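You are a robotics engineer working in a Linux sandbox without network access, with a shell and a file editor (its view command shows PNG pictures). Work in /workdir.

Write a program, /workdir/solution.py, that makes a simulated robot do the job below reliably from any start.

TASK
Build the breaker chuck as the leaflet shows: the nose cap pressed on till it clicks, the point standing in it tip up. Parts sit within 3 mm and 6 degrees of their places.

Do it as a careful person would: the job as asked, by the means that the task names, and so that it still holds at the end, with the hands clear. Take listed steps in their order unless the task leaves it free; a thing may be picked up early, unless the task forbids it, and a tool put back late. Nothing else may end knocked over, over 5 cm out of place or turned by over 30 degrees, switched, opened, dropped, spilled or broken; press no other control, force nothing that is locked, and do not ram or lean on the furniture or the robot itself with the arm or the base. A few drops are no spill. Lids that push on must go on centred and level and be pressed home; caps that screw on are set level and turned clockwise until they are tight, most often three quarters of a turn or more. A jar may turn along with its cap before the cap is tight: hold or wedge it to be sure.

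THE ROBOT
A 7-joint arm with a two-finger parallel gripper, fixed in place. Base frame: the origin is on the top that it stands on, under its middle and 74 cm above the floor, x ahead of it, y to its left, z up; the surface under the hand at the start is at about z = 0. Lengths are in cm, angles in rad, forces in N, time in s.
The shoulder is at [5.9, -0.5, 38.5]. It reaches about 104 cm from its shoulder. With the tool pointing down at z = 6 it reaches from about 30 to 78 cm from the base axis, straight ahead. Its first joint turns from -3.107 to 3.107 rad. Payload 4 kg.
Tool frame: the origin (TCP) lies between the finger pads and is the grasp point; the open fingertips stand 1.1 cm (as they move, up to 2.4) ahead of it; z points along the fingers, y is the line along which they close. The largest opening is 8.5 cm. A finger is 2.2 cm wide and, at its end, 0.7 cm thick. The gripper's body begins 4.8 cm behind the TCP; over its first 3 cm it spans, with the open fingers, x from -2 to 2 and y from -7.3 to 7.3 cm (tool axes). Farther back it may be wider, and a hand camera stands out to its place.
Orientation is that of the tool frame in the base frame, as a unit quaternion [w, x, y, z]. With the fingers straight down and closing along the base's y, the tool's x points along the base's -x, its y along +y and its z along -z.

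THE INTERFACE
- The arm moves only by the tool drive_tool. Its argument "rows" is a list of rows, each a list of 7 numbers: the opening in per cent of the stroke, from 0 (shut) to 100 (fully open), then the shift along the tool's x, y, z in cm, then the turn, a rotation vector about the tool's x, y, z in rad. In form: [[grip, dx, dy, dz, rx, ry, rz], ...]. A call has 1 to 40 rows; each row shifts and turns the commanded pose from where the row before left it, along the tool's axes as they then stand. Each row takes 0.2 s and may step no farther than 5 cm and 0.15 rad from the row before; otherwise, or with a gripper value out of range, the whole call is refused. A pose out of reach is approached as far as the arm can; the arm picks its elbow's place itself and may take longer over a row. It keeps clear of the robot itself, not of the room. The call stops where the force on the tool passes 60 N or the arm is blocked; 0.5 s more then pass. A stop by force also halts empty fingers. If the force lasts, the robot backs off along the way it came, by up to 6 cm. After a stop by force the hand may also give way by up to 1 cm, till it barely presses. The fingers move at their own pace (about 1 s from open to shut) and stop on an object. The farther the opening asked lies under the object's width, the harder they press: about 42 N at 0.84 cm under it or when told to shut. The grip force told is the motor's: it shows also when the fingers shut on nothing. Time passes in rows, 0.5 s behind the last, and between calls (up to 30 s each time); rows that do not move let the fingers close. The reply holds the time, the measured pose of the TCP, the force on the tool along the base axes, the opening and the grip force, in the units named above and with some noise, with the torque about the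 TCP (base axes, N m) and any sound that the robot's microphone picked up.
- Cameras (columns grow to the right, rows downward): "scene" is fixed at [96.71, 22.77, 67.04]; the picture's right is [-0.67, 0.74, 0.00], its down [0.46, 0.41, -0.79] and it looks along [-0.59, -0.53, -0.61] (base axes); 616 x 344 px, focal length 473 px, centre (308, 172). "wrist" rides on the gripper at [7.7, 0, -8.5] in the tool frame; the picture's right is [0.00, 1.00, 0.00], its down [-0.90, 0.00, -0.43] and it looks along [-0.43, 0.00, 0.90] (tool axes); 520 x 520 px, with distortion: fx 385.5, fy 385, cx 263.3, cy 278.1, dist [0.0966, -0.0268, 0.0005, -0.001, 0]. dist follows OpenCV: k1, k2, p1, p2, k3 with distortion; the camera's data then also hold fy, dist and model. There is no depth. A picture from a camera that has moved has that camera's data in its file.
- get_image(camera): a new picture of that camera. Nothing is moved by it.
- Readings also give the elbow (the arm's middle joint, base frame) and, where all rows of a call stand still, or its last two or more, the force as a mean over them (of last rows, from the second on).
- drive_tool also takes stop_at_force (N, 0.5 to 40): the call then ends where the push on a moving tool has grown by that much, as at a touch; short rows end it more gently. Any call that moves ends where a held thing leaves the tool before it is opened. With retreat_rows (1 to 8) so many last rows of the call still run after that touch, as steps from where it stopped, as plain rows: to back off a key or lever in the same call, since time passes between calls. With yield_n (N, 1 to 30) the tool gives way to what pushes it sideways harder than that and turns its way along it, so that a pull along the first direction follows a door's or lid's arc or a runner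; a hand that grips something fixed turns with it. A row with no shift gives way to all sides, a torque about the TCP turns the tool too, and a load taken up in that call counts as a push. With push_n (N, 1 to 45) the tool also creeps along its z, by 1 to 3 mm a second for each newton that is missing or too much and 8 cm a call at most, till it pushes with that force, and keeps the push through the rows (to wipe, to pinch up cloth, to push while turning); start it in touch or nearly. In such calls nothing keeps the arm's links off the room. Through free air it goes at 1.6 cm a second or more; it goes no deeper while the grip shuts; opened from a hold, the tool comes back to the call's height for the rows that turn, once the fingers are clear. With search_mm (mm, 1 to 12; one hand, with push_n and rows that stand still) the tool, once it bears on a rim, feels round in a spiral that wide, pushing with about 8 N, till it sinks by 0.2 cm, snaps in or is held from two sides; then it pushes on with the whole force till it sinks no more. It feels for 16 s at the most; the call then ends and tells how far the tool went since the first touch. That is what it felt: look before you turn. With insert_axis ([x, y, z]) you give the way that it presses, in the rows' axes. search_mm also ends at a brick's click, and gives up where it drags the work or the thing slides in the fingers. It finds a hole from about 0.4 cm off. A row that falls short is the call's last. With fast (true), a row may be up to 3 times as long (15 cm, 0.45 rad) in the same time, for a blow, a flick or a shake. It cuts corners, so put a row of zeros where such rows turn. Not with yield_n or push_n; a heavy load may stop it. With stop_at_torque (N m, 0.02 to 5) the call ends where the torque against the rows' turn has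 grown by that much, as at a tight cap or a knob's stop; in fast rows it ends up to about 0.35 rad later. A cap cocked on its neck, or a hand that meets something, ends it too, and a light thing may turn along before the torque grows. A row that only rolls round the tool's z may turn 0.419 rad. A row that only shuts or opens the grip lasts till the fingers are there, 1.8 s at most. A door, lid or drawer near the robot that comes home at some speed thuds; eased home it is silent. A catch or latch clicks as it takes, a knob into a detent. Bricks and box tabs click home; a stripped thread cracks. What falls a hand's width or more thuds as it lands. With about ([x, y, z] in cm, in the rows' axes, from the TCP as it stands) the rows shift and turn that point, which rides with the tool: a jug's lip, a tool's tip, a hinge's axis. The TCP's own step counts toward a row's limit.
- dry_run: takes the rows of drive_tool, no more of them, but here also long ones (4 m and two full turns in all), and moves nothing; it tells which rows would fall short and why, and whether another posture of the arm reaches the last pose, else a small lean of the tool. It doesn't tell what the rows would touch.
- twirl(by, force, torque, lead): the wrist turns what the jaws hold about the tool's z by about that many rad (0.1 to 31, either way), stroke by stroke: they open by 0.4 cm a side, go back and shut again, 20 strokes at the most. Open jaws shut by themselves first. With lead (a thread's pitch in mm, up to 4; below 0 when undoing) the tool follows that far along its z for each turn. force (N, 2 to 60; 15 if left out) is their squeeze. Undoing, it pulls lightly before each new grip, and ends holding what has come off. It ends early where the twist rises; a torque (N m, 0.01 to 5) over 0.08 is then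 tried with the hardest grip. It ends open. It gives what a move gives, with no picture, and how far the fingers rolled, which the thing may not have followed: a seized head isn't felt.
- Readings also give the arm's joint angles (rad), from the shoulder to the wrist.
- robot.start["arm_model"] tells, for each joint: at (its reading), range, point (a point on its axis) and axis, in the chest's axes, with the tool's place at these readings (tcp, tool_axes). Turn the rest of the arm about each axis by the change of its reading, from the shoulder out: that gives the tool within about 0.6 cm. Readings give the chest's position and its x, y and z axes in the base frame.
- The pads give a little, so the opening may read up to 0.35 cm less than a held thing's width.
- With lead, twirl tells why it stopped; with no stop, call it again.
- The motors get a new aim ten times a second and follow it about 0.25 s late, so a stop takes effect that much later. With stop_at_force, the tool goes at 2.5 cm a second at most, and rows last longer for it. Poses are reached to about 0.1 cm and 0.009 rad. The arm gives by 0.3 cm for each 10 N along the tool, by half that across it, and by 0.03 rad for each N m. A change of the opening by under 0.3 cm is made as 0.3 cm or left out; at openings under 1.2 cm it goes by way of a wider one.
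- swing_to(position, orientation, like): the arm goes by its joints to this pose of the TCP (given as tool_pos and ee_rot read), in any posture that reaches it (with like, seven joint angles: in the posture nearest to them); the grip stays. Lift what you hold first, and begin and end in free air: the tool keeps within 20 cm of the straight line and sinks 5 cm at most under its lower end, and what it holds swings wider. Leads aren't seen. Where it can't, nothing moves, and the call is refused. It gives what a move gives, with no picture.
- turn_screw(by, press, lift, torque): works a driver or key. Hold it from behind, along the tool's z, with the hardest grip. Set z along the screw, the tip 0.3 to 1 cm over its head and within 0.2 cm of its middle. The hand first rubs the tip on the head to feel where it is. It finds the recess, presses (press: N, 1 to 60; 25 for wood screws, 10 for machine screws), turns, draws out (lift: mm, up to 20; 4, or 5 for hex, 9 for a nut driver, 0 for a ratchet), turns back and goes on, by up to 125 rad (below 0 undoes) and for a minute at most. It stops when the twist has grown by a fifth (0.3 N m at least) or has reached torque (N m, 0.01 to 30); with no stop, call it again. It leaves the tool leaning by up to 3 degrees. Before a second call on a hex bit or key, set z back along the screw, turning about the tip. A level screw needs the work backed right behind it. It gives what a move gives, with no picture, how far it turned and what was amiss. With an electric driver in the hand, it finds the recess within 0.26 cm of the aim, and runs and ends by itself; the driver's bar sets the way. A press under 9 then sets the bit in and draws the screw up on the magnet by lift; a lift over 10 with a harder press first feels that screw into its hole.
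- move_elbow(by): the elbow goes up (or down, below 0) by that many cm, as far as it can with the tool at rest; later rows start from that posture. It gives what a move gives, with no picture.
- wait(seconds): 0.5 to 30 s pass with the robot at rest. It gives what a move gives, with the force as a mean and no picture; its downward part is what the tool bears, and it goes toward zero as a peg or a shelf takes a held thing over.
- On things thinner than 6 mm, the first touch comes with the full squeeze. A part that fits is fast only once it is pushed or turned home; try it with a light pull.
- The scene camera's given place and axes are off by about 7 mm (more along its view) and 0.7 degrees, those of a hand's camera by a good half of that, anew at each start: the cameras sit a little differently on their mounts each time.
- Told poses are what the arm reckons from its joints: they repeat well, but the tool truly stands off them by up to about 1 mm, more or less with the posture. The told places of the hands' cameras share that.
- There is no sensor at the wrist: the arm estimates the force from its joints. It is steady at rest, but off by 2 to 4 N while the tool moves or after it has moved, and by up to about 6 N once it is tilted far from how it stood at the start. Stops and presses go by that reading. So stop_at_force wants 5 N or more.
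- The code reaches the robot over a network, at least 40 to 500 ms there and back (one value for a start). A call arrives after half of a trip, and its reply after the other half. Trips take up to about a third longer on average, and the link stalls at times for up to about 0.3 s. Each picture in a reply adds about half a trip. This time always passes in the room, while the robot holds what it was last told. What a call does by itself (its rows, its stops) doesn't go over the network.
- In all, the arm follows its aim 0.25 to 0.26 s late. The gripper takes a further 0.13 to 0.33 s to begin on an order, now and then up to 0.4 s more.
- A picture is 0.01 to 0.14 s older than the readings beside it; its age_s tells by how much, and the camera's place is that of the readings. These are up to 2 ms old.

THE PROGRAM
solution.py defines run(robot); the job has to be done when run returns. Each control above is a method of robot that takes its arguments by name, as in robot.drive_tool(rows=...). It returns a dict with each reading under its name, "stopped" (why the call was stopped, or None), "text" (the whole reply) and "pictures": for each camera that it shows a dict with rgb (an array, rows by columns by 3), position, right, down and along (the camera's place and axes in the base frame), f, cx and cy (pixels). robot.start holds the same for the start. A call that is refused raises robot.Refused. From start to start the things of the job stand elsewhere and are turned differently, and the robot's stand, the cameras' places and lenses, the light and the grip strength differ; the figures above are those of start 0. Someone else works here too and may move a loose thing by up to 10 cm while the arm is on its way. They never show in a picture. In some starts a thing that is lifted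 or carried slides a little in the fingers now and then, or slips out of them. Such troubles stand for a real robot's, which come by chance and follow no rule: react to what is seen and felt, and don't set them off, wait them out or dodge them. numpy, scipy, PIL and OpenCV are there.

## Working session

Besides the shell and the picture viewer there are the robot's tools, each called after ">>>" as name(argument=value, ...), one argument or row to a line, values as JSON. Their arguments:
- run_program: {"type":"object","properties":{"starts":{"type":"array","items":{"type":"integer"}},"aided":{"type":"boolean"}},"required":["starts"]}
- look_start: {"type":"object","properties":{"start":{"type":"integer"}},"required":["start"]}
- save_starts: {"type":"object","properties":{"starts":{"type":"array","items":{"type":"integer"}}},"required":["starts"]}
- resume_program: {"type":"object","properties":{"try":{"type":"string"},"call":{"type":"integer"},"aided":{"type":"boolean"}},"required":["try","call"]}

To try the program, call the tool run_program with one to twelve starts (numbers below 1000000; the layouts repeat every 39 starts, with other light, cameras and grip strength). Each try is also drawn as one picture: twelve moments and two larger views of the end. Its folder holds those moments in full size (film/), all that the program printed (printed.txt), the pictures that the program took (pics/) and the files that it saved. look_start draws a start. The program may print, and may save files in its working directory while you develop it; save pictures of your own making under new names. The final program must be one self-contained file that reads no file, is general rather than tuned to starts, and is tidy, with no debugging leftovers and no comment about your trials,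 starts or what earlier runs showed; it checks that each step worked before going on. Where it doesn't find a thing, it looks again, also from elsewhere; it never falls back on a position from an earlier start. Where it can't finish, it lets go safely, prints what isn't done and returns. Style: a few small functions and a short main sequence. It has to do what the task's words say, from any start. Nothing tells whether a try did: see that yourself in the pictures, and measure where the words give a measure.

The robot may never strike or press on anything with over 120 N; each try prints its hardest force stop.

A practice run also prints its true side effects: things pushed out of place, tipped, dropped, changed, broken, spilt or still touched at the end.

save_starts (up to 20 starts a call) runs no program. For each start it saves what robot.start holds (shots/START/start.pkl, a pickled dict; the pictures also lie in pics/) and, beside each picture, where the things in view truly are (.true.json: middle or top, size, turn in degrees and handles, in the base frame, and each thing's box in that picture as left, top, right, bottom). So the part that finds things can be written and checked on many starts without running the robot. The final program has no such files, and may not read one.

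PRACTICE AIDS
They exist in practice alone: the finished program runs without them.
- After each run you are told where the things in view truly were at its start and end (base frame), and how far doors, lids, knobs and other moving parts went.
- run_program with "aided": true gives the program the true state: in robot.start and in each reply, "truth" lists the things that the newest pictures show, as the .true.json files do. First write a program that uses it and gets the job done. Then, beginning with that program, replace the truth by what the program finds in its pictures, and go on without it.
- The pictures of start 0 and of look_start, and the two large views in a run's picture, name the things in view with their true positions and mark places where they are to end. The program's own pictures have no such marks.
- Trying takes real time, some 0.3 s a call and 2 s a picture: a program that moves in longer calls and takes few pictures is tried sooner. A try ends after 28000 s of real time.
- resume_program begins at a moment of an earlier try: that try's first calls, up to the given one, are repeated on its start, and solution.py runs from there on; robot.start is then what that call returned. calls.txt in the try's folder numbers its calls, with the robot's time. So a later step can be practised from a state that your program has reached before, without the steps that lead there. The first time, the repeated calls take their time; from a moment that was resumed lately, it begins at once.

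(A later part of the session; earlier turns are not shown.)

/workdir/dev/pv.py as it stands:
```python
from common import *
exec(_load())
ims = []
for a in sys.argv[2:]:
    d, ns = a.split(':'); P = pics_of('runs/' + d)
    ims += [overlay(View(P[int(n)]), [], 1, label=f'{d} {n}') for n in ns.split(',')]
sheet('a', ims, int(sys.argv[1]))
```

>>> run_program(
  starts=[24,26,27,28],
  aided=true,
)

```text
start 24: the program ran to its end; ended at 1015 s after 546 calls; force stops 0; side effects: none; picture: runs/021_start24/film.png
truly, at the start (base frame, cm): locking roller middle [35.3, 35.6, 3.4], turned 9.0 degrees; locking roller middle [39.5, 36.3, 3.4], turned 9.0 degrees; locking ring middle [47.7, 17.9, 1.1], turned 7.0 degrees; coil spring middle [42.6, 46.9, 1.2], turned -12.0 degrees; buffer ring middle [77.3, 34.1, 0.6], turned -73.0 degrees; grip sleeve middle [67.5, 42.0, 2.0], turned -15.0 degrees; short breaker point middle [30.8, 34.9, 8.4], turned 9.0 degrees; rubber nose cap middle [25.2, 28.9, 0.9], turned -56.0 degrees
truly, at the end (base frame, cm): locking roller middle [41.9, 35.1, 4.4], turned 9.0 degrees; locking ring middle [54.5, 34.7, 4.7], turned -14.0 degrees; grip sleeve middle [54.5, 34.6, 7.7], turned -6.0 degrees; short breaker point middle [37.8, 34.8, 11.0], turned 9.0 degrees; rubber nose cap middle [54.5, 34.6, 10.8], turned -47.0 degrees; circuit board middle [-10.4, 38.5, 0.7], turned 12.0 degrees; battery cover middle [-10.7, 27.3, 2.1], turned 9.0 degrees
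[33] DROPPED first locking roller natural TRUE [46.4, 35.2, 1.4] tilt 0 in t
[126] DROPPED second locking roller natural TRUE [41.9, 35.1, 4.4] tilt 0 in t
[152] SETBACK the second locking roller is nowhere to be seen TRUE [41.9, 35.1, 4.4] tilt 0 in tool [-43.75 -28.63  17.87]
[181] SETBACK the second locking roller is nowhere to be seen TRUE [41.9, 35.1, 4.4] tilt 0 in tool [-43.78 -28.59  17.8 ]
[210] SETBACK the second locking roller is nowhere to be seen TRUE [41.9, 35.1, 4.4] tilt 0 in tool [-43.81 -28.57  17.81]
[239] SETBACK the second locking roller is nowhere to be seen TRUE [41.9, 35.1, 4.4] tilt 0 in tool [-43.75 -28.58  17.93]
[268] SETBACK the second locking roller is nowhere to be seen TRUE [41.9, 35.1, 4.4] tilt 0 in tool [-43.72 -28.7   17.93]
[297] SETBACK the second locking roller is nowhere to be seen TRUE [41.9, 35.1, 4.4] tilt 0 in tool [-43.73 -28.68  18.01]
[297] FAILED the second locking roller is nowhere to be seen
[310] test setback there is no free way
[379] DROPPED buffer ring natural TRUE [71.7, 34.4, 0.6] tilt 0 in t
[477] DROPPED point natural TRUE [37.8, 34.8, 11.0] tilt 0 in 
[504] SETBACK the fingers can't get at the point TRUE [37.8, 34.8, 11.0] tilt 0 in tool [-44.71 -28.48  10.06]
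[522] SETBACK the fingers can't get at the point TRUE [37.8, 34.8, 11.0] tilt 0 in tool [-18.89  19.14  22.23]
[540] SETBACK the fingers can't get at the point TRUE [37.8, 34.8, 11.0] tilt 0 in tool [-18.98  19.23  22.09]
[542] SETBACK the fingers can't get at the point TRUE [37.8, 34.8, 11.0] tilt 0 in tool [-11.99  19.18  14.31]
[544] SETBACK the fingers can't get at the point TRUE [37.8, 34.8, 11.0] tilt 0 in tool [-9.19 19.16 15.56]
[546] SETBACK the fingers can't get at the point TRUE [37.8, 34.8, 11.0] tilt 0 in tool [-8.38 19.05 16.57]
[546] FAILED the fingers can't get at the point
calls 546 cpu 97

start 26: the program ran to its end; ended at 3592 s after 2077 calls; force stops 0; side effects: none; picture: runs/021_start26/film.png
truly, at the start (base frame, cm): locking roller middle [25.3, 20.6, 3.4], turned 9.0 degrees; locking roller middle [29.5, 21.3, 3.4], turned 9.0 degrees; locking ring middle [56.4, 11.2, 1.1], turned -153.0 degrees; coil spring middle [30.1, 28.6, 1.2], turned 111.0 degrees; buffer ring middle [38.1, 32.8, 0.6], turned 113.0 degrees; grip sleeve middle [60.7, 31.6, 2.0], turned -60.0 degrees; short breaker point middle [20.8, 19.9, 8.4], turned 9.0 degrees; rubber nose cap middle [22.2, 25.6, 0.9], turned 66.0 degrees; chuck leaflet middle [40.1, 50.8, 13.3], turned 8.0 degrees
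truly, at the end (base frame, cm): locking roller middle [30.0, 20.4, 4.4], turned 8.0 degrees; locking ring middle [44.5, 19.5, 4.7], turned 171.0 degrees; grip sleeve middle [44.5, 19.5, 7.7], turned 24.0 degrees; short breaker point middle [24.8, 19.7, 11.0], turned -12.0 degrees; rubber nose cap middle [44.5, 19.6, 10.7], turned 136.0 degrees; chuck leaflet middle [40.1, 50.8, 13.3], turned 8.0 degrees
ool [ 1.91 -0.34 10.34]
[452] SETBACK the first locking roller can't be pinned down TRUE [33.8, 20.6, 1.4] tilt 0 in tool [ 1.94 -0.32 10.33]
[565] SETBACK the first locking roller can't be pinned down TRUE [33.8, 20.6, 1.4] tilt 0 in tool [ 1.18  0.14 10.55]
[710] SETBACK the first locking roller can't be pinned down TRUE [33.8, 20.6, 1.4] tilt 0 in tool [ 1.25  0.07 10.5 ]
[819] SETBACK the first locking roller can't be pinned down TRUE [33.8, 20.6, 1.4] tilt 0 in tool [ 1.28  0.06 10.54]
[820] FAILED the first locking roller can't be pinned down
[833] DROPPED second locking roller natural TRUE [30.0, 20.4, 4.4] tilt 0 in t
[956] SETBACK the second locking roller can't be pinned down TRUE [30.0, 20.4, 4.4] tilt 0 in tool [-2.76 -1.68  8.51]
[1115] SETBACK the second locking roller can't be pinned down TRUE [30.0, 20.4, 4.4] tilt 0 in tool [-2.79 -1.6   8.47]
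[1242] SETBACK the second locking roller can't be pinned down TRUE [30.0, 20.4, 4.4] tilt 0 in tool [-2.17 -2.12  8.33]
[1387] SETBACK the second locking roller can't be pinned down TRUE [30.0, 20.4, 4.4] tilt 0 in tool [-2.84 -1.67  8.54]
[1546] SETBACK the second locking roller can't be pinned down TRUE [30.0, 20.4, 4.4] tilt 0 in tool [-2.12 -2.03  8.31]
[1705] SETBACK the second locking roller can't be pinned down TRUE [30.0, 20.4, 4.4] tilt 0 in tool [-2.72 -1.56  8.52]
[1706] FAILED the second locking roller can't be pinned down
[1751] DROPPED coil spring lying TRUE [61.1, 19.8, 1.2] tilt 0 in t
[1816] test setback there is no free way
[1868] DROPPED nose cap flip TRUE [65.3, 4.4, 0.9] tilt 0 in to
[1878] SETBACK the nose cap isn't between the fingers TRUE [67.6, -0.4, 0.8] tilt 1 in tool [0.79 5.35 2.29]
[1924] DROPPED point natural TRUE [24.8, 19.7, 11.0] tilt 0 in 
[1952] SETBACK the fingers can't get at the point TRUE [24.8, 19.7, 11.0] tilt 0 in tool [-52.82 -16.25   6.37]
[1977] SETBACK the fingers can't get at the point TRUE [24.8, 19.7, 11.0] tilt 0 in tool [-52.71 -16.35   6.55]
[2002] SETBACK the fingers can't get at the point TRUE [24.8, 19.7, 11.0] tilt 0 in tool [-52.7  -16.44   6.51]
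[2027] SETBACK the fingers can't get at the point TRUE [24.8, 19.7, 11.0] tilt 0 in tool [-52.81 -16.24   6.46]
[2063] SETBACK the fingers can't get at the point TRUE [24.8, 19.7, 11.0] tilt 0 in tool [-22.19  16.29  23.05]
[2077] SETBACK the fingers can't get at the point TRUE [24.8, 19.7, 11.0] tilt 0 in tool [-54.15  -9.89   5.87]
[2077] FAILED the fingers can't get at the point
calls 2077 cpu 460

start 27: the program ran to its end; ended at 3289 s after 1231 calls; force stops 0; side effects: none; picture: runs/021_start27/film.png
truly, at the start (base frame, cm): locking roller middle [25.3, 20.6, 3.4], turned 9.0 degrees; locking roller middle [29.5, 21.3, 3.4], turned 9.0 degrees; locking ring middle [39.6, 30.1, 1.1], turned -88.0 degrees; coil spring middle [58.5, 10.1, 1.2], turned 57.0 degrees; buffer ring middle [29.3, 27.8, 0.6], turned 89.0 degrees; grip sleeve middle [69.1, 34.9, 2.0], turned 98.0 degrees; short breaker point middle [20.8, 19.9, 8.4], turned 9.0 degrees; rubber nose cap middle [41.7, 1.7, 0.9], turned -50.0 degrees
truly, at the end (base frame, cm): locking roller middle [29.7, 20.4, 4.4], turned 8.0 degrees; locking roller middle [33.5, 22.6, 0.6], turned 27.0 degrees; locking ring middle [44.5, 19.5, 4.7], turned -105.0 degrees; coil spring middle [44.5, 19.5, 5.2], turned -147.0 degrees; buffer ring middle [29.3, 27.8, 0.6], turned 89.0 degrees; grip sleeve middle [69.1, 34.9, 2.0], turned 98.0 degrees
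TRUE [25.3, 20.6, 3.4] tilt 0 in tool [-16.81  -4.19  22.2 ]
[37] SETBACK the fingers can't get at the first locking roller TRUE [33.5, 22.6, 0.6] tilt 90 in tool [-11.69  -1.83  26.44]
[39] SETBACK the fingers can't get at the first locking roller TRUE [33.5, 22.6, 0.6] tilt 90 in tool [-13.61  -1.83  25.92]
[41] SETBACK the fingers can't get at the first locking roller TRUE [33.5, 22.6, 0.6] tilt 90 in tool [-15.57  -1.87  25.4 ]
[43] SETBACK the fingers can't get at the first locking roller TRUE [33.5, 22.6, 0.6] tilt 90 in tool [-17.48  -1.87  24.84]
[45] SETBACK the fingers can't get at the first locking roller TRUE [33.5, 22.6, 0.6] tilt 90 in tool [-19.42  -1.88  24.36]
[45] FAILED the fingers can't get at the first locking roller
[59] DROPPED second locking roller natural TRUE [29.7, 20.4, 4.4] tilt 0 in t
[67] SETBACK the fingers can't get at the second locking roller TRUE [29.7, 20.4, 4.4] tilt 0 in tool [2.32 4.42 6.15]
[74] SETBACK the fingers can't get at the second locking roller TRUE [29.7, 20.4, 4.4] tilt 0 in tool [2.32 4.39 6.12]
[78] SETBACK the fingers can't get at the second locking roller TRUE [29.7, 20.4, 4.4] tilt 0 in tool [-12.56  -1.54  22.21]
[83] SETBACK the fingers can't get at the second locking roller TRUE [29.7, 20.4, 4.4] tilt 0 in tool [2.35 4.33 6.14]
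[87] SETBACK the fingers can't get at the second locking roller TRUE [29.7, 20.4, 4.4] tilt 0 in tool [-12.53  -1.59  22.27]
[89] SETBACK the fingers can't get at the second locking roller TRUE [29.7, 20.4, 4.4] tilt 0 in tool [-14.51  -1.57  21.74]
[89] FAILED the fingers can't get at the second locking roller
[109] DROPPED locking ring flip TRUE [61.2, 19.3, 1.1] tilt 180 in
[158] DROPPED coil spring lying TRUE [56.4, 6.7, 1.2] tilt 0 in to
[386] SETBACK the coil spring can't be pinned down TRUE [44.5, 19.5, 5.2] tilt 0 in tool [ 34.27 -16.82 -13.35]
[545] SETBACK the coil spring can't be pinned down TRUE [44.5, 19.5, 5.2] tilt 0 in tool [ 34.25 -16.84 -13.33]
[703] SETBACK the coil spring can't be pinned down TRUE [44.5, 19.5, 5.2] tilt 0 in tool [-30.99   5.31  24.43]
[863] SETBACK the coil spring can't be pinned down TRUE [44.5, 19.5, 5.2] tilt 0 in tool [ 34.24 -18.88 -13.24]
[1046] SETBACK the coil spring can't be pinned down TRUE [44.5, 19.5, 5.2] tilt 0 in tool [ 34.43 -18.91 -13.25]
[1230] SETBACK the coil spring can't be pinned down TRUE [44.5, 19.5, 5.2] tilt 0 in tool [ 34.35 -16.61 -13.19]
[1231] FAILED the coil spring can't be pinned down
calls 1231 cpu 1313

start 28: the program ran to its end; ended at 2620 s after 1361 calls; force stops 0; side effects: none; picture: runs/021_start28/film.png
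truly, at the start (base frame, cm): locking roller middle [40.3, 25.6, 3.4], turned 9.0 degrees; locking roller middle [44.5, 26.3, 3.4], turned 9.0 degrees; locking ring middle [75.1, 20.3, 1.1], turned 33.0 degrees; coil spring middle [82.1, 28.6, 1.2], turned -71.0 degrees; buffer ring middle [50.4, 31.0, 0.6], turned -108.0 degrees; grip sleeve middle [77.2, 38.5, 2.0], turned -139.0 degrees; short breaker point middle [35.8, 24.9, 8.4], turned 9.0 degrees; rubber nose cap middle [33.1, 33.2, 0.9], turned 130.0 degrees
truly, at the end (base frame, cm): locking roller middle [39.9, 25.9, 3.8], turned -139.0 degrees; locking roller middle [50.3, 24.7, 0.6], turned 101.0 degrees; locking ring middle [59.6, 24.6, 4.7], turned 58.0 degrees; coil spring middle [59.6, 24.7, 6.9], turned -150.0 degrees; buffer ring middle [52.6, 27.3, 1.2], turned 145.0 degrees; grip sleeve middle [77.2, 38.5, 2.0], turned -139.0 degrees; short breaker point middle [35.8, 24.9, 8.4], turned 9.0 degrees; rubber nose cap middle [33.1, 33.2, 0.9], turned 130.0 degrees; chuck leaflet middle [49.3, 54.5, 13.3], turned 12.0 degrees
.55 -0.12 10.43]
[192] SETBACK the first locking roller can't be pinned down TRUE [52.1, 25.1, 1.4] tilt 0 in tool [ 1.56 -0.13 10.48]
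[291] SETBACK the first locking roller can't be pinned down TRUE [52.1, 25.1, 1.4] tilt 0 in tool [ 1.6  -0.11 10.42]
[422] SETBACK the first locking roller can't be pinned down TRUE [52.1, 25.1, 1.4] tilt 0 in tool [ 1.59 -0.12 10.4 ]
[546] SETBACK the first locking roller can't be pinned down TRUE [52.1, 25.1, 1.4] tilt 0 in tool [ 1.59 -0.09 10.44]
[677] SETBACK the first locking roller can't be pinned down TRUE [52.1, 25.1, 1.4] tilt 0 in tool [ 1.61 -0.11 10.48]
[678] FAILED the first locking roller can't be pinned down
[692] DROPPED second locking roller natural TRUE [52.2, 25.1, 1.4] tilt 0 in t
[746] SETBACK the second locking roller can't be pinned down TRUE [52.2, 25.1, 1.4] tilt 0 in tool [ 1.57 -0.02 10.42]
[854] SETBACK the second locking roller can't be pinned down TRUE [52.2, 25.1, 1.4] tilt 0 in tool [ 1.56 -0.1  10.42]
[935] SETBACK the second locking roller can't be pinned down TRUE [52.2, 25.1, 1.4] tilt 0 in tool [ 1.49 -0.05 10.42]
[1041] SETBACK the second locking roller can't be pinned down TRUE [52.2, 25.1, 1.4] tilt 0 in tool [ 1.28 -0.51 10.54]
[1115] SETBACK the second locking roller can't be pinned down TRUE [52.2, 25.1, 1.4] tilt 0 in tool [ 1.57 -0.12 10.42]
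[1214] SETBACK the second locking roller can't be pinned down TRUE [52.2, 25.1, 1.4] tilt 0 in tool [ 1.53 -0.1  10.39]
[1215] FAILED the second locking roller can't be pinned down
[1228] test setback there is no free way
[1277] DROPPED coil spring lying TRUE [56.5, 6.8, 1.2] tilt 0 in to
[1320] DROPPED buffer ring natural TRUE [52.8, 26.9, 1.3] tilt 154 in
[1330] SETBACK the fingers met something at the buffer ring TRUE [52.8, 26.9, 1.3] tilt 155 in tool [ 0.29 -1.43  2.28]
[1336] SETBACK the fingers met something at the buffer ring TRUE [52.8, 27.0, 1.3] tilt 155 in tool [ 0.26 -1.49  2.27]
[1342] SETBACK the fingers met something at the buffer ring TRUE [52.7, 27.0, 1.3] tilt 155 in tool [ 0.29 -1.43  2.25]
[1348] SETBACK the fingers met something at the buffer ring TRUE [52.7, 27.1, 1.3] tilt 156 in tool [ 0.26 -1.47  2.27]
[1354] SETBACK the fingers met something at the buffer ring TRUE [52.6, 27.2, 1.3] tilt 156 in tool [ 0.26 -1.46  2.21]
[1360] SETBACK the fingers met something at the buffer ring TRUE [52.6, 27.3, 1.3] tilt 158 in tool [ 0.28 -1.44  2.18]
[1361] FAILED the fingers met something at the buffer ring
calls 1361 cpu 225
```

```bash
cd /workdir && for d in 012_start3 012_start4 012_start20 013_start1 013_start20 013_start6 014_start20 014_start4 014_start6 014_start8 015_start13 015_start35; do echo "== $d"; grep -n -B3 -A4 "left the tool" runs/$d/log.txt | grep -v "look \[\|refresh\|spot " | cut -c1-150 | head -16; done | head -150
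```

```text
== 012_start3
32-[24] in hand [0.   0.04 0.  ] -0.06 [ 0.5   0.05 -0.39] -5.19 [0.45 0.56] w 1.2 16.7 TRUE [39.5, 36.2, 3.4] tilt 0 in tool [-0.34  0.05  2.7 ] 
33-[27] in hand [ 0.    0.02 -0.  ] -0.09 [-0.07  0.02  0.04] -1.03 [0.56 0.56] w 1.2 16.6 TRUE [39.5, 36.3, 11.4] tilt 0 in tool [-0.39  0.01  2.65] 
34-[27] travel [58.6  35.28 17.6 ] cost 0.24 lifts 0.0 0.15 2 q [ 0.54  1.23  0.    0.51 -0.1   1.65 -0.38]
35:[28] STOP the held thing left the tool; the commanded pose is now the measured one
36-[28] SETBACK the arm was stopped on its way TRUE [51.6, 41.9, 0.6] tilt 90 in tool [ 2.44 -3.24 20.91]
== 012_start4
47-[51] in hand [-0.04  0.07 -0.02] -0.05 [-0.01  0.06 -0.06] -1.04 [0.65 0.64] w 1.2 41.1 TRUE [36.0, 7.3, 11.4] tilt 0 in tool [-0.44 -0.04  2.7 ] 
48-[51] travel [45.49 -4.6  17.62] cost 0.02 lifts 0.0 0.0 2 q [-0.    0.48  0.    2.21  0.58  0.28  1.96]
49-[52] HEARD thud
50:[52] STOP the held thing left the tool; the commanded pose is now the measured one
51-[52] SETBACK the arm was stopped on its way TRUE [39.7, 0.7, 0.6] tilt 90 in tool [ 2.62  0.68 13.39]
== 012_start20
136-[187] plan nose cap [48.68 36.5  -0.  ] cost 0.34 tilt 12.0 yaw 15.0
137-[188] travel [48.44 36.44 10.77] cost 0.0 lifts 0.0 0.0 1 q [ 0.76  0.85  0.    1.66  0.23  0.46 -0.69]
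138-[190] close nose cap 0.8 [48.64 36.51 -0.  ]
139:[194] STOP stopped in row 2: the held thing left the tool; the commanded pose is now the measured one
140-[194] gripped 4.33 1.0 off [-0.04 -0.   -0.04]
141-[195] in hand [-0.09  0.04 -0.02] -0.11 [ 0.06 -0.01 -0.42] -0.82 [0.46 0.58] w 4.33 1.0 TRUE [48.8, 36.5, 0.9] tilt 0 in tool [0.08 0.07 1.96] 
142-[198] in hand [-0.09 -0.   -0.1 ] -0.12 [ 0.02 -0.01 -0.42] 0.65 [0.55 0.67] w 3.65 1.4 TRUE [48.7, 36.6, 8.8] tilt 0 in tool [-0.02 -0.02  2.06] 
143-[198] travel [59.15 24.52 17.96] cost 0.23 lifts 0.0 0.15 2 q [ 0.43  0.75  0.    1.55  0.01  0.63 -0.03]
144-[199] HEARD thud
145:[199] STOP the held thing left the tool; the commanded pose is now the measured one
146-[199] SETBACK the arm was stopped on its way TRUE [52.1, 34.3, 0.9] tilt 0 in tool [-4.28 -2.15 14.98]
== 013_start1
33-[27] in hand [-0.04  0.01 -0.1 ] -0.11 [ 0.03 -0.01 -0.21] -1.69 [0.53 0.55] w 1.2 20.2 TRUE [29.5, 31.2, 11.4] tilt 0 in tool [-0.32  0.06  2.67] 
34-[27] travel [58.25 15.87  7.89] cost 0.45 lifts 0.15 0.15 3 q [-0.05  1.27  0.    1.05 -0.65  1.37 -0.68]
35-[30] HEARD thud
36:[30] STOP the held thing left the tool; the commanded pose is now the measured one
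37-[30] SETBACK the arm was stopped on its way
38-[32] plan second locking roller [25.2  30.52  2.  ] cost 3.34 tilt -20.0 yaw 9.45
39-[33] travel [26.55 30.74 13.93] cost 0.22 lifts 0.0 0.15 2 q [ 0.81  0.74  0.    1.85 -0.27  0.86 -0.43]
40-[36] rack [24.88 30.52 -0.  ] 0.84 part 0.46 0.31
== 013_start20
32-[24] in hand [-0.11  0.   -0.01] -0.04 [ 0.21 -0.01 -0.25] -2.34 [0.42 0.46] w 1.22 18.3 TRUE [44.5, 26.3, 3.4] tilt 0 in tool [-0.35  0.05  2.7 ] 
33-[27] in hand [-0.08  0.   -0.01] -0.15 [-0.07 -0.   -0.05] -1.93 [0.51 0.58] w 1.22 17.9 TRUE [44.5, 26.3, 11.4] tilt 0 in tool [-0.36  0.07  2.69]
34-[27] travel [55.33  6.26  7.83] cost 0.0 lifts 0.0 0.0 1 q [-0.14  1.31  0.    0.92 -0.44  1.58 -0.49]
35:[28] STOP the held thing left the tool; the commanded pose is now the measured one
36-[28] SETBACK the arm was stopped on its way
37-[30] plan second locking roller [40.21 25.65  2.  ] cost 3.58 tilt -15.0 yaw 8.63
38-[31] travel [41.39 25.83 13.9 ] cost 0.0 lifts 0.0 0.0 1 q [ 0.56  0.81  0.    1.62 -0.12  0.96 -0.32]
39-[33] rack [39.93 25.58 -0.  ] 0.87 part 0.52 0.32
--
94-[156] close coil spring 0.53 [70.31 31.5  -0.  ]
95-[160] gripped 3.61 19.6 off [ 0.03 -0.02 -0.01]
96-[161] in hand [ 0.03  0.01 -0.04] -0.17 [-0.    0.   -0.32] -0.85 [0.83 0.98] w 3.61 19.6 TRUE [70.3, 31.5, 1.2] tilt 0 in tool [-0.75 -0.01  1.74]
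97:[163] STOP stopped in row 3: the held thing left the tool; the commanded pose is now the measured one
98-[164] in hand [ 0.09 -0.01 -0.  ] 0.0 [ 0.38 -0.01 -0.57] 9.45 [-0.12  0.07] w 2.58 0.0 TRUE [69.6, 31.6, 1.2] tilt 0 in tool [-7.32  0.39  6.2 ] 
99-[164] SETBACK the coil spring isn't in the hand
100-[166] travel [50.36  7.54 34.07] cost 0.0 lifts 0.0 0.0 2 q [ 0.13  0.15  0.    2.03 -0.11  0.53  0.22]
== 013_start6
30-[25] in hand [-0.1   0.06 -0.  ] -0.05 [ 0.11  0.05 -0.2 ] -3.56 [0.47 0.5 ] w 1.2 33.3 TRUE [65.5, -21.3, 3.4] tilt 0 in tool [-0.43 -0.06  2.68] 
31-[28] in hand [-0.07  0.07 -0.01] -0.16 [-0.13  0.06 -0.02] -2.09 [0.55 0.55] w 1.2 33.1 TRUE [65.5, -21.3, 11.4] tilt 0 in tool [-0.47 -0.07  2.68]
32-[28] travel [60.62 -7.5   7.83] cost 0.0 lifts 0.0 0.0 2 q [-0.44  1.35  0.    0.84 -0.57  1.54 -0.67]
33:[29] STOP the held thing left the tool; the commanded pose is now the measured one
34-[29] SETBACK the arm was stopped on its way
35-[31] plan second locking roller [ 69.65 -20.56   2.  ] cost 3.52 tilt -20.0 yaw -171.18
36-[32] travel [ 68.3  -20.77  13.93] cost 0.0 lifts 0.0 0.0 1 q [-0.41  0.91  0.    1.4  -0.35  0.56 -2.3 ]
37-[34] rack [ 69.94 -20.52   0.  ] 0.84 part 0.51 0.32
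== 014_start20
24-[22] rack [39.97 25.61 -0.  ] 0.85 part 0.54
25-[22] plan first locking roller [44.28 26.27  2.  ] lean 0.0 cost 2.98 tilt 15.0 yaw 23.67
26-[26] gripped 1.22 18.1 off [ 0.06 -0.    0.05]
27:[27] STOP stopped in row 4: the held thing left the tool; the commanded pose is now the measured one
28-[27] SETBACK the first locking roller slipped in the fingers TRUE [44.5, 26.2, 3.4] tilt 0 in tool [0.12 0.14 4.61]
29-[28] in hand [ 0. -0.  0.] -0.0 [-0.01 -0.   -0.96] 4.59 [-0.04  0.27] w 0.27 0.1 TRUE [44.5, 26.2, 3.4] tilt 0 in tool [0.12 0.15 4.57] SLID
30-[29] plan first locking roller [44.28 26.27  2.  ] lean 0.0 cost 3.01 tilt 15.0 yaw 23.67
31-[30] travel [45.38 26.75 13.9 ] cost 0.0 lifts 0.0 0.0 1 q [ 0.57  0.88  0.    1.44 -0.05  1.08 -0.13]
--
123-[191] close nose cap 0.84 [48.66 36.49  0.  ] 0.0
124-[191] plan nose cap [48.66 36.49  0.  ] lean 0.0 cost 0.34 tilt 12.0 yaw 45.0
125-[195] between [-0.03 -0.02  0.22] 0.67 TRUE [48.8, 36.5, 0.9] tilt 0 in tool [-0.1   0.1   1.86]
126:[196] STOP stopped in row 2: the held thing left the tool; the commanded pose is now the measured one
127-[197] gripped 3.65 1.9 off [0.08 0.01 0.02]
128-[200] in hand [ 0.01 -0.01 -0.01] 0.11 [ 0.06 -0.01 -0.11] 0.62 [0.69 0.69] w 3.65 1.6 TRUE [48.8, 36.5, 8.9] tilt 0 in tool [-0.14  0.11  1.93] 
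129-[200] travel [59.25 24.56 17.88] cost 0.23 lifts 0.0 0.15 2 q [ 0.43  0.76  0.    1.55  0.01  0.63 -0.03]
== 014_start4
51-[68] plan locking ring [ 77.15 -26.18  -0.  ] lean 0.0 cost 1.01 tilt 12.0 yaw -15.0
52-[72] between [0.07 0.   0.13] 0.73 TRUE [77.2, -26.2, 1.1] tilt 0 in tool [-0.17  0.    2.03]
53-[73] gripped 5.93 40.0 off [-0.02  0.04  0.03]
54:[75] STOP stopped in row 3: the held thing left the tool; the commanded pose is now the measured one
55-[75] SETBACK the locking ring slipped in the fingers TRUE [77.8, -24.0, 1.1] tilt 0 in tool [-1.7  -2.25  9.86]
56-[76] in hand [-0.02 -0.01 -0.  ] 0.07 [0.04 0.02 0.32] 4.53 [0.01 0.05] w 5.0 0.2 TRUE [77.8, -24.0, 1.1] tilt 0 in tool [-1.76 -2.23  9.9 ] 
57-[77] plan locking ring [ 77.15 -26.18  -0.  ] lean 0.0 cost 1.03 tilt 12.0 yaw -15.0
58-[78] travel [ 76.99 -26.14  11.2 ] cost 0.0 lifts 0.0 0.0 1 q [-0.36  1.24  0.    0.69 -0.02  1.01  0.11]
== 014_start6
51-[70] plan locking ring [ 43.31 -31.86  -0.  ] lean 0.0 cost 1.27 tilt 12.0 yaw -105.0
52-[74] between [ 0.12 -0.03  0.18] 0.77 TRUE [43.3, -32.0, 1.1] tilt 0 in tool [-0.07 -0.08  2.08]
53-[75] gripped 5.96 35.3 off [-0.07 -0.01 -0.01]
54:[77] STOP stopped in row 3: the held thing left the tool; the commanded pose is now the measured one
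55-[77] SETBACK the locking ring slipped in the fingers TRUE [42.4, -31.6, 1.1] tilt 0 in tool [-1.93  0.94  9.91]
56-[78] in hand [-0.06  0.    0.  ] -0.06 [-0.05 -0.01 -0.34] 6.84 [-0.02  0.04] w 5.0 0.0 TRUE [42.4, -31.6, 1.1] tilt 0 in tool [-1.89  0.89  9.92] 
57-[79] plan locking ring [ 43.31 -31.86  -0.  ] lean 0.0 cost 1.32 tilt 12.0 yaw -105.0
58-[80] travel [ 43.36 -31.7   11.2 ] cost 0.0 lifts 0.0 0.0 1 q [-0.58  0.79  0.    1.79  0.4   0.53 -1.6 ]
== 014_start8
116-[169] close nose cap 0.7 [38.54  0.76  0.  ] 0.0
117-[169] plan nose cap [38.54  0.76  0.  ] lean 0.0 cost 2.52 tilt 12.0 yaw -60.0
118-[173] between [ 0.08 -0.01  0.19] 0.64 TRUE [38.6, 0.8, 0.9] tilt 0 in tool [-0.12 -0.09  1.92]
119:[174] STOP stopped in row 2: the held thing left the tool; the commanded pose is now the measured one
120:[175] STOP stopped in row 2: the held thing left the tool; the commanded pose is now the measured one
121-[176] gripped 3.64 1.9 off [-0.06  0.05 -0.01]
122-[179] in hand [-0.09  0.06 -0.02] 0.08 [-0.05  0.05 -0.1 ] 0.4 [0.73 0.74] w 3.64 2.3 TRUE [38.6, 0.8, 8.9] tilt 0 in tool [-0.05 -0.08  1.92] 
123-[179] travel [48.66  0.23 17.89] cost 0.38 lifts 0.15 0.0 2 q [ 0.13  0.54  0.    2.02  0.38  0.5  -1.34]
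124-[182] in hand [ 0.   -0.   -0.02] 0.13 [ 0.04 -0.   -0.1 ] 0.51 [0.72 0.73] w 3.64 1.6 TRUE [48.9, 0.0, 16.0] tilt 0 in tool [-0.06 -0.06  1.9 ] 
== 015_start13
134-[178] close nose cap 0.8 [28.51 59.93 -0.  ] 0.0
135-[178] plan nose cap [28.51 59.93 -0.  ] lean 0.0 cost 0.25 tilt 12.0 yaw 60.0
136-[182] between [0.07 0.07 0.14] 0.69 TRUE [28.6, 60.0, 0.9] tilt 0 in tool [-0.03  0.08  1.89]
137:[183] STOP stopped in row 2: the held thing left the tool; the commanded pose is now the measured one
138-[184] gripped 3.6 1.7 off [-0.02 -0.01  0.  ]
139-[187] in hand [-0.08  0.03 -0.02] -0.03 [0.74 0.74 0.73] w 3.6 1.9 TRUE [28.6, 60.0, 8.9] tilt 0 in tool [0.01 0.06 1.96] 
140-[187] travel [19.43 50.14 17.89] cost 0.23 lifts 0.0 0.15 2 q [ 1.32  0.64  0.    1.8   0.05  0.49 -0.15]
141-[190] in hand [ 0.    0.   -0.01] 0.13 [0.71 0.71 0.71] w 3.6 1.4 TRUE [19.6, 50.5, 16.0] tilt 0 in tool [0.01 0.02 1.93] 
== 015_start35
143-[182] plan nose cap [16.62 17.09 -0.  ] lean 0.0 cost 4.56 tilt 52.0 yaw 135.0
144-[186] between [-0.13  0.01  0.23] 0.69 TRUE [16.6, 17.0, 0.9] tilt 0 in tool [-0.82 -0.07  1.72]
145-[187] gripped 3.6 2.4 off [ 0.04 -0.   -0.02]
146:[189] STOP stopped in row 3: the held thing left the tool; the commanded pose is now the measured one
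147-[189] SETBACK the nose cap slipped in the fingers TRUE [16.7, 16.8, 0.9] tilt 0 in tool [-7.2  -0.14  6.51]
148-[190] in hand [ 0.09  0.05 -2.24] 0.03 [0.05 0.23 0.11] w 3.53 0.0 TRUE [16.7, 16.8, 0.9] tilt 0 in tool [-7.18 -0.1   6.55] SLID
149-[191] plan nose cap [16.62 17.09 -0.  ] lean 0.0 cost 4.67 tilt 52.0 yaw 135.0
150-[192] travel [17.28 16.42 10.58] cost 0.0 lifts 0.0 0.0 1 q [-0.03  1.03  0.    2.35 -0.92  0.74 -2.9 ]
```

```bash
cd /workdir && grep -v "travel\|refresh\|look \[" runs/021_start28/log.txt | sed -n '24,50p' | cut -c1-150; echo; grep -v "travel\|refresh\|look \[" runs/021_start24/log.txt | awk -F'[][]' '$2>=33 && $2<=115' | cut -c1-150 | head -40
```

```text
[35] plan first locking roller [52.13 25.26  0.  ] lean 0.0 cost 2.05 tilt 15.0 yaw 150.0
[39] close first locking roller 0.39 [53.4 24.3  0. ] 0.0
[43] spot first locking roller 0.61 [52.24 25.2   0.  ] 0.0
[43] plan first locking roller [52.24 25.2   0.  ] lean 0.0 cost 2.1 tilt 15.0 yaw 150.0
[47] close first locking roller 0.29 [53.38 24.3   0.  ] 0.0
[51] spot first locking roller 0.51 [52.22 25.17  0.  ] 0.0
[53] spot first locking roller 0.43 [51.72 25.24  0.  ] 0.0
[54] spot first locking roller 0.22 [11.14 33.07  0.6 ] 90.0
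[56] spot first locking roller 0.41 [52.13 25.04  0.  ] 0.0
[58] spot first locking roller 0.54 [52.19 25.72  0.  ] 0.0
[60] spot first locking roller 0.08 [117.86  36.37   0.6 ] 90.0
[62] spot first locking roller 0.19 [68.17 65.49  0.6 ] 90.0
[63] spot first locking roller 0.18 [ 2.25 26.17  0.6 ] 90.0
[65] spot first locking roller 0.15 [21.15 63.76  0.6 ] 90.0
[67] spot first locking roller 0.21 [ 0.83 28.04  0.  ] 0.0
[70] spot first locking roller 0.2 [53.63 23.65  0.6 ] 90.0
[73] spot first locking roller 0.1 [ 28.45 -20.55   0.6 ] 90.0
[74] spot first locking roller 0.17 [ 2.16 26.18  0.6 ] 90.0
[76] spot first locking roller 0.1 [ 52.62 -16.68   0.6 ] 90.0
[76] plan first locking roller [52.19 25.72  0.  ] lean 0.0 cost 2.3 tilt 15.0 yaw 150.0
[80] close first locking roller 0.27 [53.5  24.15  0.  ] 0.0
[84] spot first locking roller 0.61 [52.16 25.16  0.  ] 0.0
[84] plan first locking roller [52.16 25.16  0.  ] lean 0.0 cost 2.06 tilt 15.0 yaw 150.0
[88] close first locking roller 0.27 [53.46 24.24  0.  ] 0.0
[92] spot first locking roller 0.57 [52.14 25.21  0.  ] 0.0
[94] spot first locking roller 0.45 [51.79 25.23  0.  ] 0.0
[95] spot first locking roller 0.22 [11.14 33.17  0.6 ] 90.0

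[33] DROPPED first locking roller natural TRUE [46.4, 35.2, 1.4] tilt 0 in t
[36] spot first locking roller 0.63 [46.35 35.17  0.  ] 0.0
[36] plan first locking roller [46.35 35.17  0.  ] lean 0.0 cost 2.03 tilt 15.0 yaw 150.0
[39] close first locking roller 0.58 [48.07 34.34  0.  ] 0.0
[39] plan first locking roller [48.07 34.34  0.  ] lean 0.0 cost 1.95 tilt 15.0 yaw 165.0
[41] close first locking roller 0.69 [47.89 34.88  0.  ] 0.0
[41] plan first locking roller [47.89 34.88  0.  ] lean 0.0 cost 1.97 tilt 15.0 yaw 165.0
[45] gripped 1.2 19.3 off [ 0.02  0.01 -0.  ]
[48] in hand [-0.   -0.02 -0.97] -0.05 [0.04 0.22] w 1.2 19.9 TRUE [46.4, 35.3, 9.4] tilt 0 in tool [0.94 0.06 2.34] SLID
[52] in hand [-0.12  0.05 -0.01] 0.05 [0.33 0.27] w 1.2 19.7 TRUE [58.9, 35.3, 16.1] tilt 0 in tool [ 0.85 -0.07  2.37] 
[55] in hand [-0.   -0.02  0.  ] 0.01 [0.37 0.37] w 1.2 19.7 TRUE [57.7, 35.2, 6.6] tilt 0 in tool [ 0.84 -0.08  2.42] 
[55] line up [ 0.03 -0.01  0.01] spindle [-0.01  0.03  0.08] aim off [-0.04  0.02  0.07] [0.03 0.02 0.03]
[57] STOP stopped in row 10: the force on the tool changed by as much as was asked; the commanded pose now lies on the r
[57] push [-0.01  0.    0.15] [-0.4 -0.9  1.4] 1.2 False
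[63] TRUE [65.3, 37.0, 0.6] tilt 90 in tool [-0.97 -9.05 15.83]
[63] check first locking roller 0.17 [0.21]
[65] TRUE [65.3, 37.0, 0.6] tilt 90 in tool [ 3.06 -7.7  13.97]
[65] check first locking roller -0.01 [0.13]
[67] TRUE [65.3, 37.0, 0.6] tilt 90 in tool [-6.77 -6.43 18.63]
[67] check first locking roller 0.07 [0.06]
[70] spot first locking roller 0.64 [63.99 36.63  0.6 ] 90.0
[70] plan first locking roller [63.99 36.63  0.6 ] lean 90.0 cost 33.94 tilt 90.0 yaw 14.85
[73] close first locking roller 0.85 [63.91 36.57  0.6 ] 90.0
[73] plan first locking roller [63.91 36.57  0.6 ] lean 90.0 cost 33.13 tilt 90.0 yaw 17.44
[77] gripped 1.2 19.0 off [-0.  0. -0.]
[80] in hand [ 0.01 -0.01 -0.01] -0.07 [0.68 0.63] w 1.2 18.2 TRUE [65.3, 37.1, 8.6] tilt 90 in tool [ 0.53 -0.06  1.97] 
[80] set down [70.12 20.76  0.6 ] 90.0 18.36
[84] plan first locking roller [70.12 20.76  0.6 ] lean 90.0 cost 13.8 tilt 35.0 yaw 15.0
[88] close first locking roller 0.95 [67.54 20.16  0.6 ] 90.0
[88] plan first locking roller [67.54 20.16  0.6 ] lean 90.0 cost 13.35 tilt 35.0 yaw 15.04
[92] gripped 1.17 22.0 off [-0.09 -0.01 -0.01]
[95] in hand [-0.07 -0.01 -0.01] 0.03 [0.46 0.45] w 1.17 22.2 TRUE [68.8, 20.5, 8.7] tilt 90 in tool [-0.29 -0.02  2.62] 
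[100] in hand [ 0. -0.  0.] -0.02 [0.58 0.57] w 1.17 22.8 TRUE [51.5, 34.1, 15.0] tilt 0 in tool [-0.17  0.05  2.61] 
[103] in hand [ 0.   -0.01 -0.  ] 0.04 [0.59 0.59] w 1.17 22.7 TRUE [52.5, 34.2, 5.5] tilt 0 in tool [-0.21 -0.01  2.6 ] 
[103] line up [-0.01  0.05  0.1 ] spindle [0.02 0.02 0.07] aim off [ 0.01 -0.03 -0.04] [-0.08 -0.14  0.04]
[105] push [-0.01 -0.01 -0.16] [-0.4  0.3 -0.5] 1.17 True
[111] TRUE [52.5, 34.3, 3.8] tilt 0 in tool [-2.46 -0.03 12.97]
[111] check first locking roller 0.73 [0.28]
[111] plan second locking roller [35.31 35.57  2.  ] lean 0.0 cost 3.37 tilt 15.0 yaw 8.99
[115] rack [35.09 35.55  0.  ] 0.87 part 0.56
```

```bash
cd /workdir && python dev/pv.py 3 021_start28:35,39,47 021_start24:36,39,41
```

```text
(no output)
```

View /workdir/view/a.png

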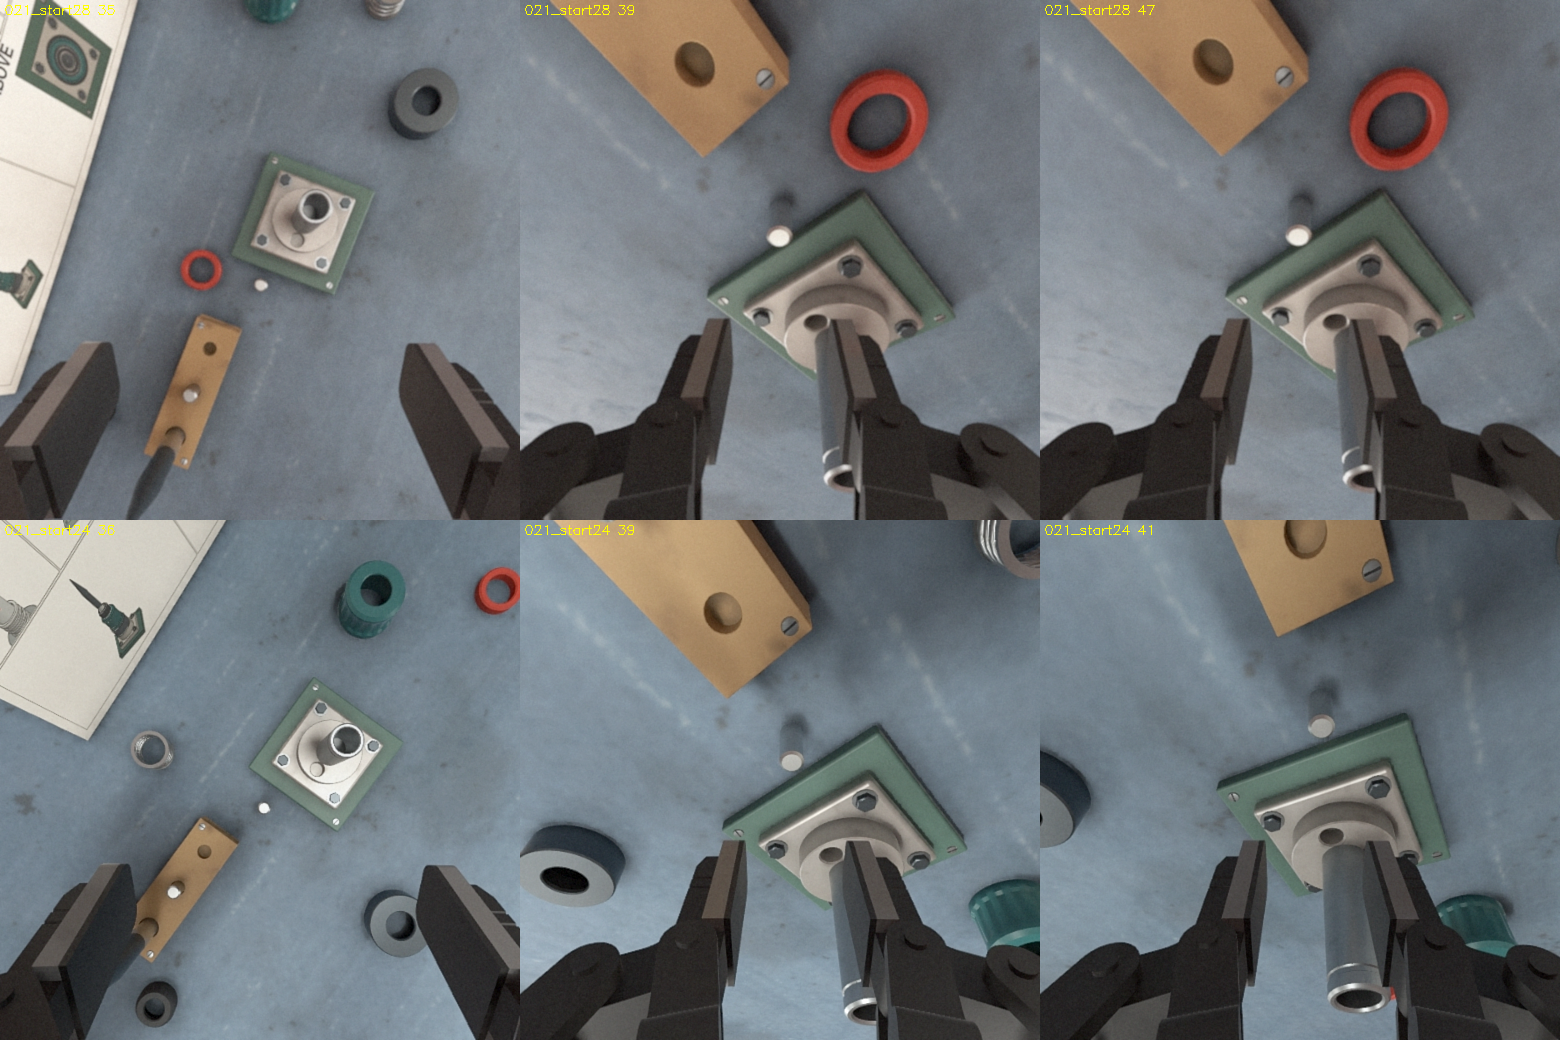

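```bash
cd /workdir && grep -v "travel\|refresh" runs/021_start27/log.txt | awk -F'[][]' '$2>=26 && $2<=67' | cut -c1-170 | head -30; grep -v "travel\|refresh\|look \[" runs/021_start27/log.txt | awk -F'[][]' '$2>=109 && $2<=135' | cut -c1-170; grep -h -B4 "test setback" runs/021_*/log.txt | cut -c1-170; python dev/pv.py 4 021_start27:37,39,112,115
```

```text
[28] in hand [-0.01 -0.07 -0.01] -0.12 [0.7 0.7] w 1.2 40.3 TRUE [29.4, 21.3, 11.4] tilt 0 in tool [-0.56  0.03  2.73] 
[30] HEARD thud
[32] DROPPED first locking roller natural TRUE [25.3, 20.6, 3.4] tilt 0 in t
[32] look [34.73 21.13  0.  ] [30. 15.  1.] 0.33
[35] spot first locking roller 0.72 [34.15 21.38  0.6 ] 90.0
[35] SETBACK the fingers can't get at the first locking roller TRUE [25.3, 20.6, 3.4] tilt 0 in tool [-16.81  -4.19  22.2 ]
[35] look [36.5  22.13  0.  ] [30. 15.  1.] 0.26
[37] spot first locking roller 0.73 [34.17 21.4   0.6 ] 90.0
[37] SETBACK the fingers can't get at the first locking roller TRUE [33.5, 22.6, 0.6] tilt 90 in tool [-11.69  -1.83  26.44]
[37] look [38.3  23.17  0.  ] [30. 15.  1.] 0.25
[39] spot first locking roller 0.72 [34.17 21.39  0.6 ] 90.0
[39] SETBACK the fingers can't get at the first locking roller TRUE [33.5, 22.6, 0.6] tilt 90 in tool [-13.61  -1.83  25.92]
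[39] look [40.03 24.17  0.  ] [30. 15.  1.] 0.25
[41] spot first locking roller 0.77 [34.2  21.37  0.6 ] 90.0
[41] SETBACK the fingers can't get at the first locking roller TRUE [33.5, 22.6, 0.6] tilt 90 in tool [-15.57  -1.87  25.4 ]
[41] look [41.82 25.15  0.  ] [30. 15.  1.] 0.25
[43] spot first locking roller 0.72 [34.17 21.38  0.6 ] 90.0
[43] SETBACK the fingers can't get at the first locking roller TRUE [33.5, 22.6, 0.6] tilt 90 in tool [-17.48  -1.87  24.84]
[43] look [43.55 26.14  0.  ] [30. 15.  1.] 0.25
[45] spot first locking roller 0.69 [34.13 21.32  0.6 ] 90.0
[45] SETBACK the fingers can't get at the first locking roller TRUE [33.5, 22.6, 0.6] tilt 90 in tool [-19.42  -1.88  24.36]
[45] FAILED the fingers can't get at the first locking roller
[45] plan second locking roller [25.29 20.63  2.  ] lean 0.0 cost 3.03 tilt 20.0 yaw 9.28
[48] rack [25.01 20.61 -0.  ] 0.87 part 0.55
[48] plan second locking roller [25.22 20.65  2.  ] lean 0.0 cost 2.93 tilt 20.0 yaw 9.31
[52] gripped 1.2 33.8 off [ 0.02  0.02 -0.01]
[55] in hand [-0.03 -0.06 -0.02] -0.0 [0.65 0.65] w 1.2 33.8 TRUE [25.3, 20.6, 11.5] tilt 0 in tool [-0.36  0.05  2.79] 
[57] HEARD thud
[59] DROPPED second locking roller natural TRUE [29.7, 20.4, 4.4] tilt 0 in t
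[59] look [31.02 20.59  0.  ] [120.  25.   1.] 0.37
[109] DROPPED locking ring flip TRUE [61.2, 19.3, 1.1] tilt 180 in
[112] spot locking ring 0.75 [61.19 19.34 -0.  ] 0.0
[112] plan locking ring [61.19 19.34 -0.  ] lean 0.0 cost 1.14 tilt 12.0 yaw 15.0
[115] close locking ring 0.67 [61.57 19.45 -0.  ] 0.0
[115] plan locking ring [61.57 19.45 -0.  ] lean 0.0 cost 1.01 tilt 12.0 yaw 15.0
[119] between [-0.01  0.07 -0.06] 0.31 TRUE [61.2, 19.3, 1.1] tilt 180 in tool [-0.63  0.04  1.94]
[120] gripped 5.93 39.6 off [-0. -0. -0.]
[123] in hand [ 0.08 -0.04 -0.23] -12.63 [0.25 0.26 0.45] w 5.93 39.4 TRUE [61.1, 19.4, 9.0] tilt 180 in tool [-0.69 -0.03  2.02] SLID
[127] in hand [ 0.   -0.01 -0.73] -0.03 [0.46 0.57 0.43] w 5.93 39.3 TRUE [44.5, 19.5, 16.4] tilt 167 in tool [-0.68 -0.01  1.97] SLID
[129] in hand [0.01 0.02 0.  ] 0.05 [0.61 0.61 0.62] w 5.93 39.4 TRUE [44.5, 19.5, 13.6] tilt 167 in tool [-0.68 -0.03  2.03] 
[129] line up [-0.02 -0.05 -0.02] spindle [-0.04 -0.09 -0.  ] aim off [-0.05 -0.03  0.01] [-0.04  0.08 -0.2 ]
[131] push [0.02 0.   0.1 ] [-3.3  1.1 -0.5] 5.93 True
[302] plan locking ring [47.66 17.93 -0.  ] lean 0.0 cost 0.95 tilt 52.0 yaw 135.0
[306] between [-0.05  0.    0.21] 0.76 TRUE [47.7, 17.9, 1.1] tilt 0 in tool [-1.27 -0.01  1.77]
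[307] gripped 5.93 21.3 off [-0.    0.01 -0.01]
[310] in hand [ 0.05 -0.02 -0.01] 0.06 [0.83 0.83 0.91] w 5.93 21.3 TRUE [47.7, 17.9, 9.1] tilt 0 in tool [-1.28 -0.02  1.78] 
[310] test setback there is no free way
--
[1808] plan grip sleeve [60.73 31.62 -0.  ] lean 0.0 cost 0.9 tilt 52.0 yaw 15.0
[1812] between [-0.03 -0.04  0.18] 0.77 TRUE [60.7, 31.6, 2.0] tilt 0 in tool [-1.07 -0.01  1.76]
[1813] gripped 5.36 22.2 off [ 0.02  0.04 -0.03]
[1816] in hand [ 0.04 -0.04 -0.01] -0.48 [0.77 0.77 0.75] w 5.36 21.9 TRUE [60.6, 31.6, 10.0] tilt 0 in tool [-1.1  -0.01  1.71] 
[1816] test setback there is no free way
--
[1220] plan locking ring [75.13 20.39 -0.  ] lean 0.0 cost 0.56 tilt 52.0 yaw 30.0
[1224] between [-0.19 -0.05  0.17] 0.71 TRUE [75.1, 20.3, 1.1] tilt 0 in tool [-1.32  0.02  1.68]
[1225] gripped 5.9 36.2 off [ 0.04  0.02 -0.01]
[1228] in hand [ 0.14 -0.02 -0.03] -1.03 [0.85 0.87 0.89] w 5.9 36.7 TRUE [75.0, 20.3, 9.0] tilt 0 in tool [-1.38 -0.03  1.68] 
[1228] test setback there is no free way
```

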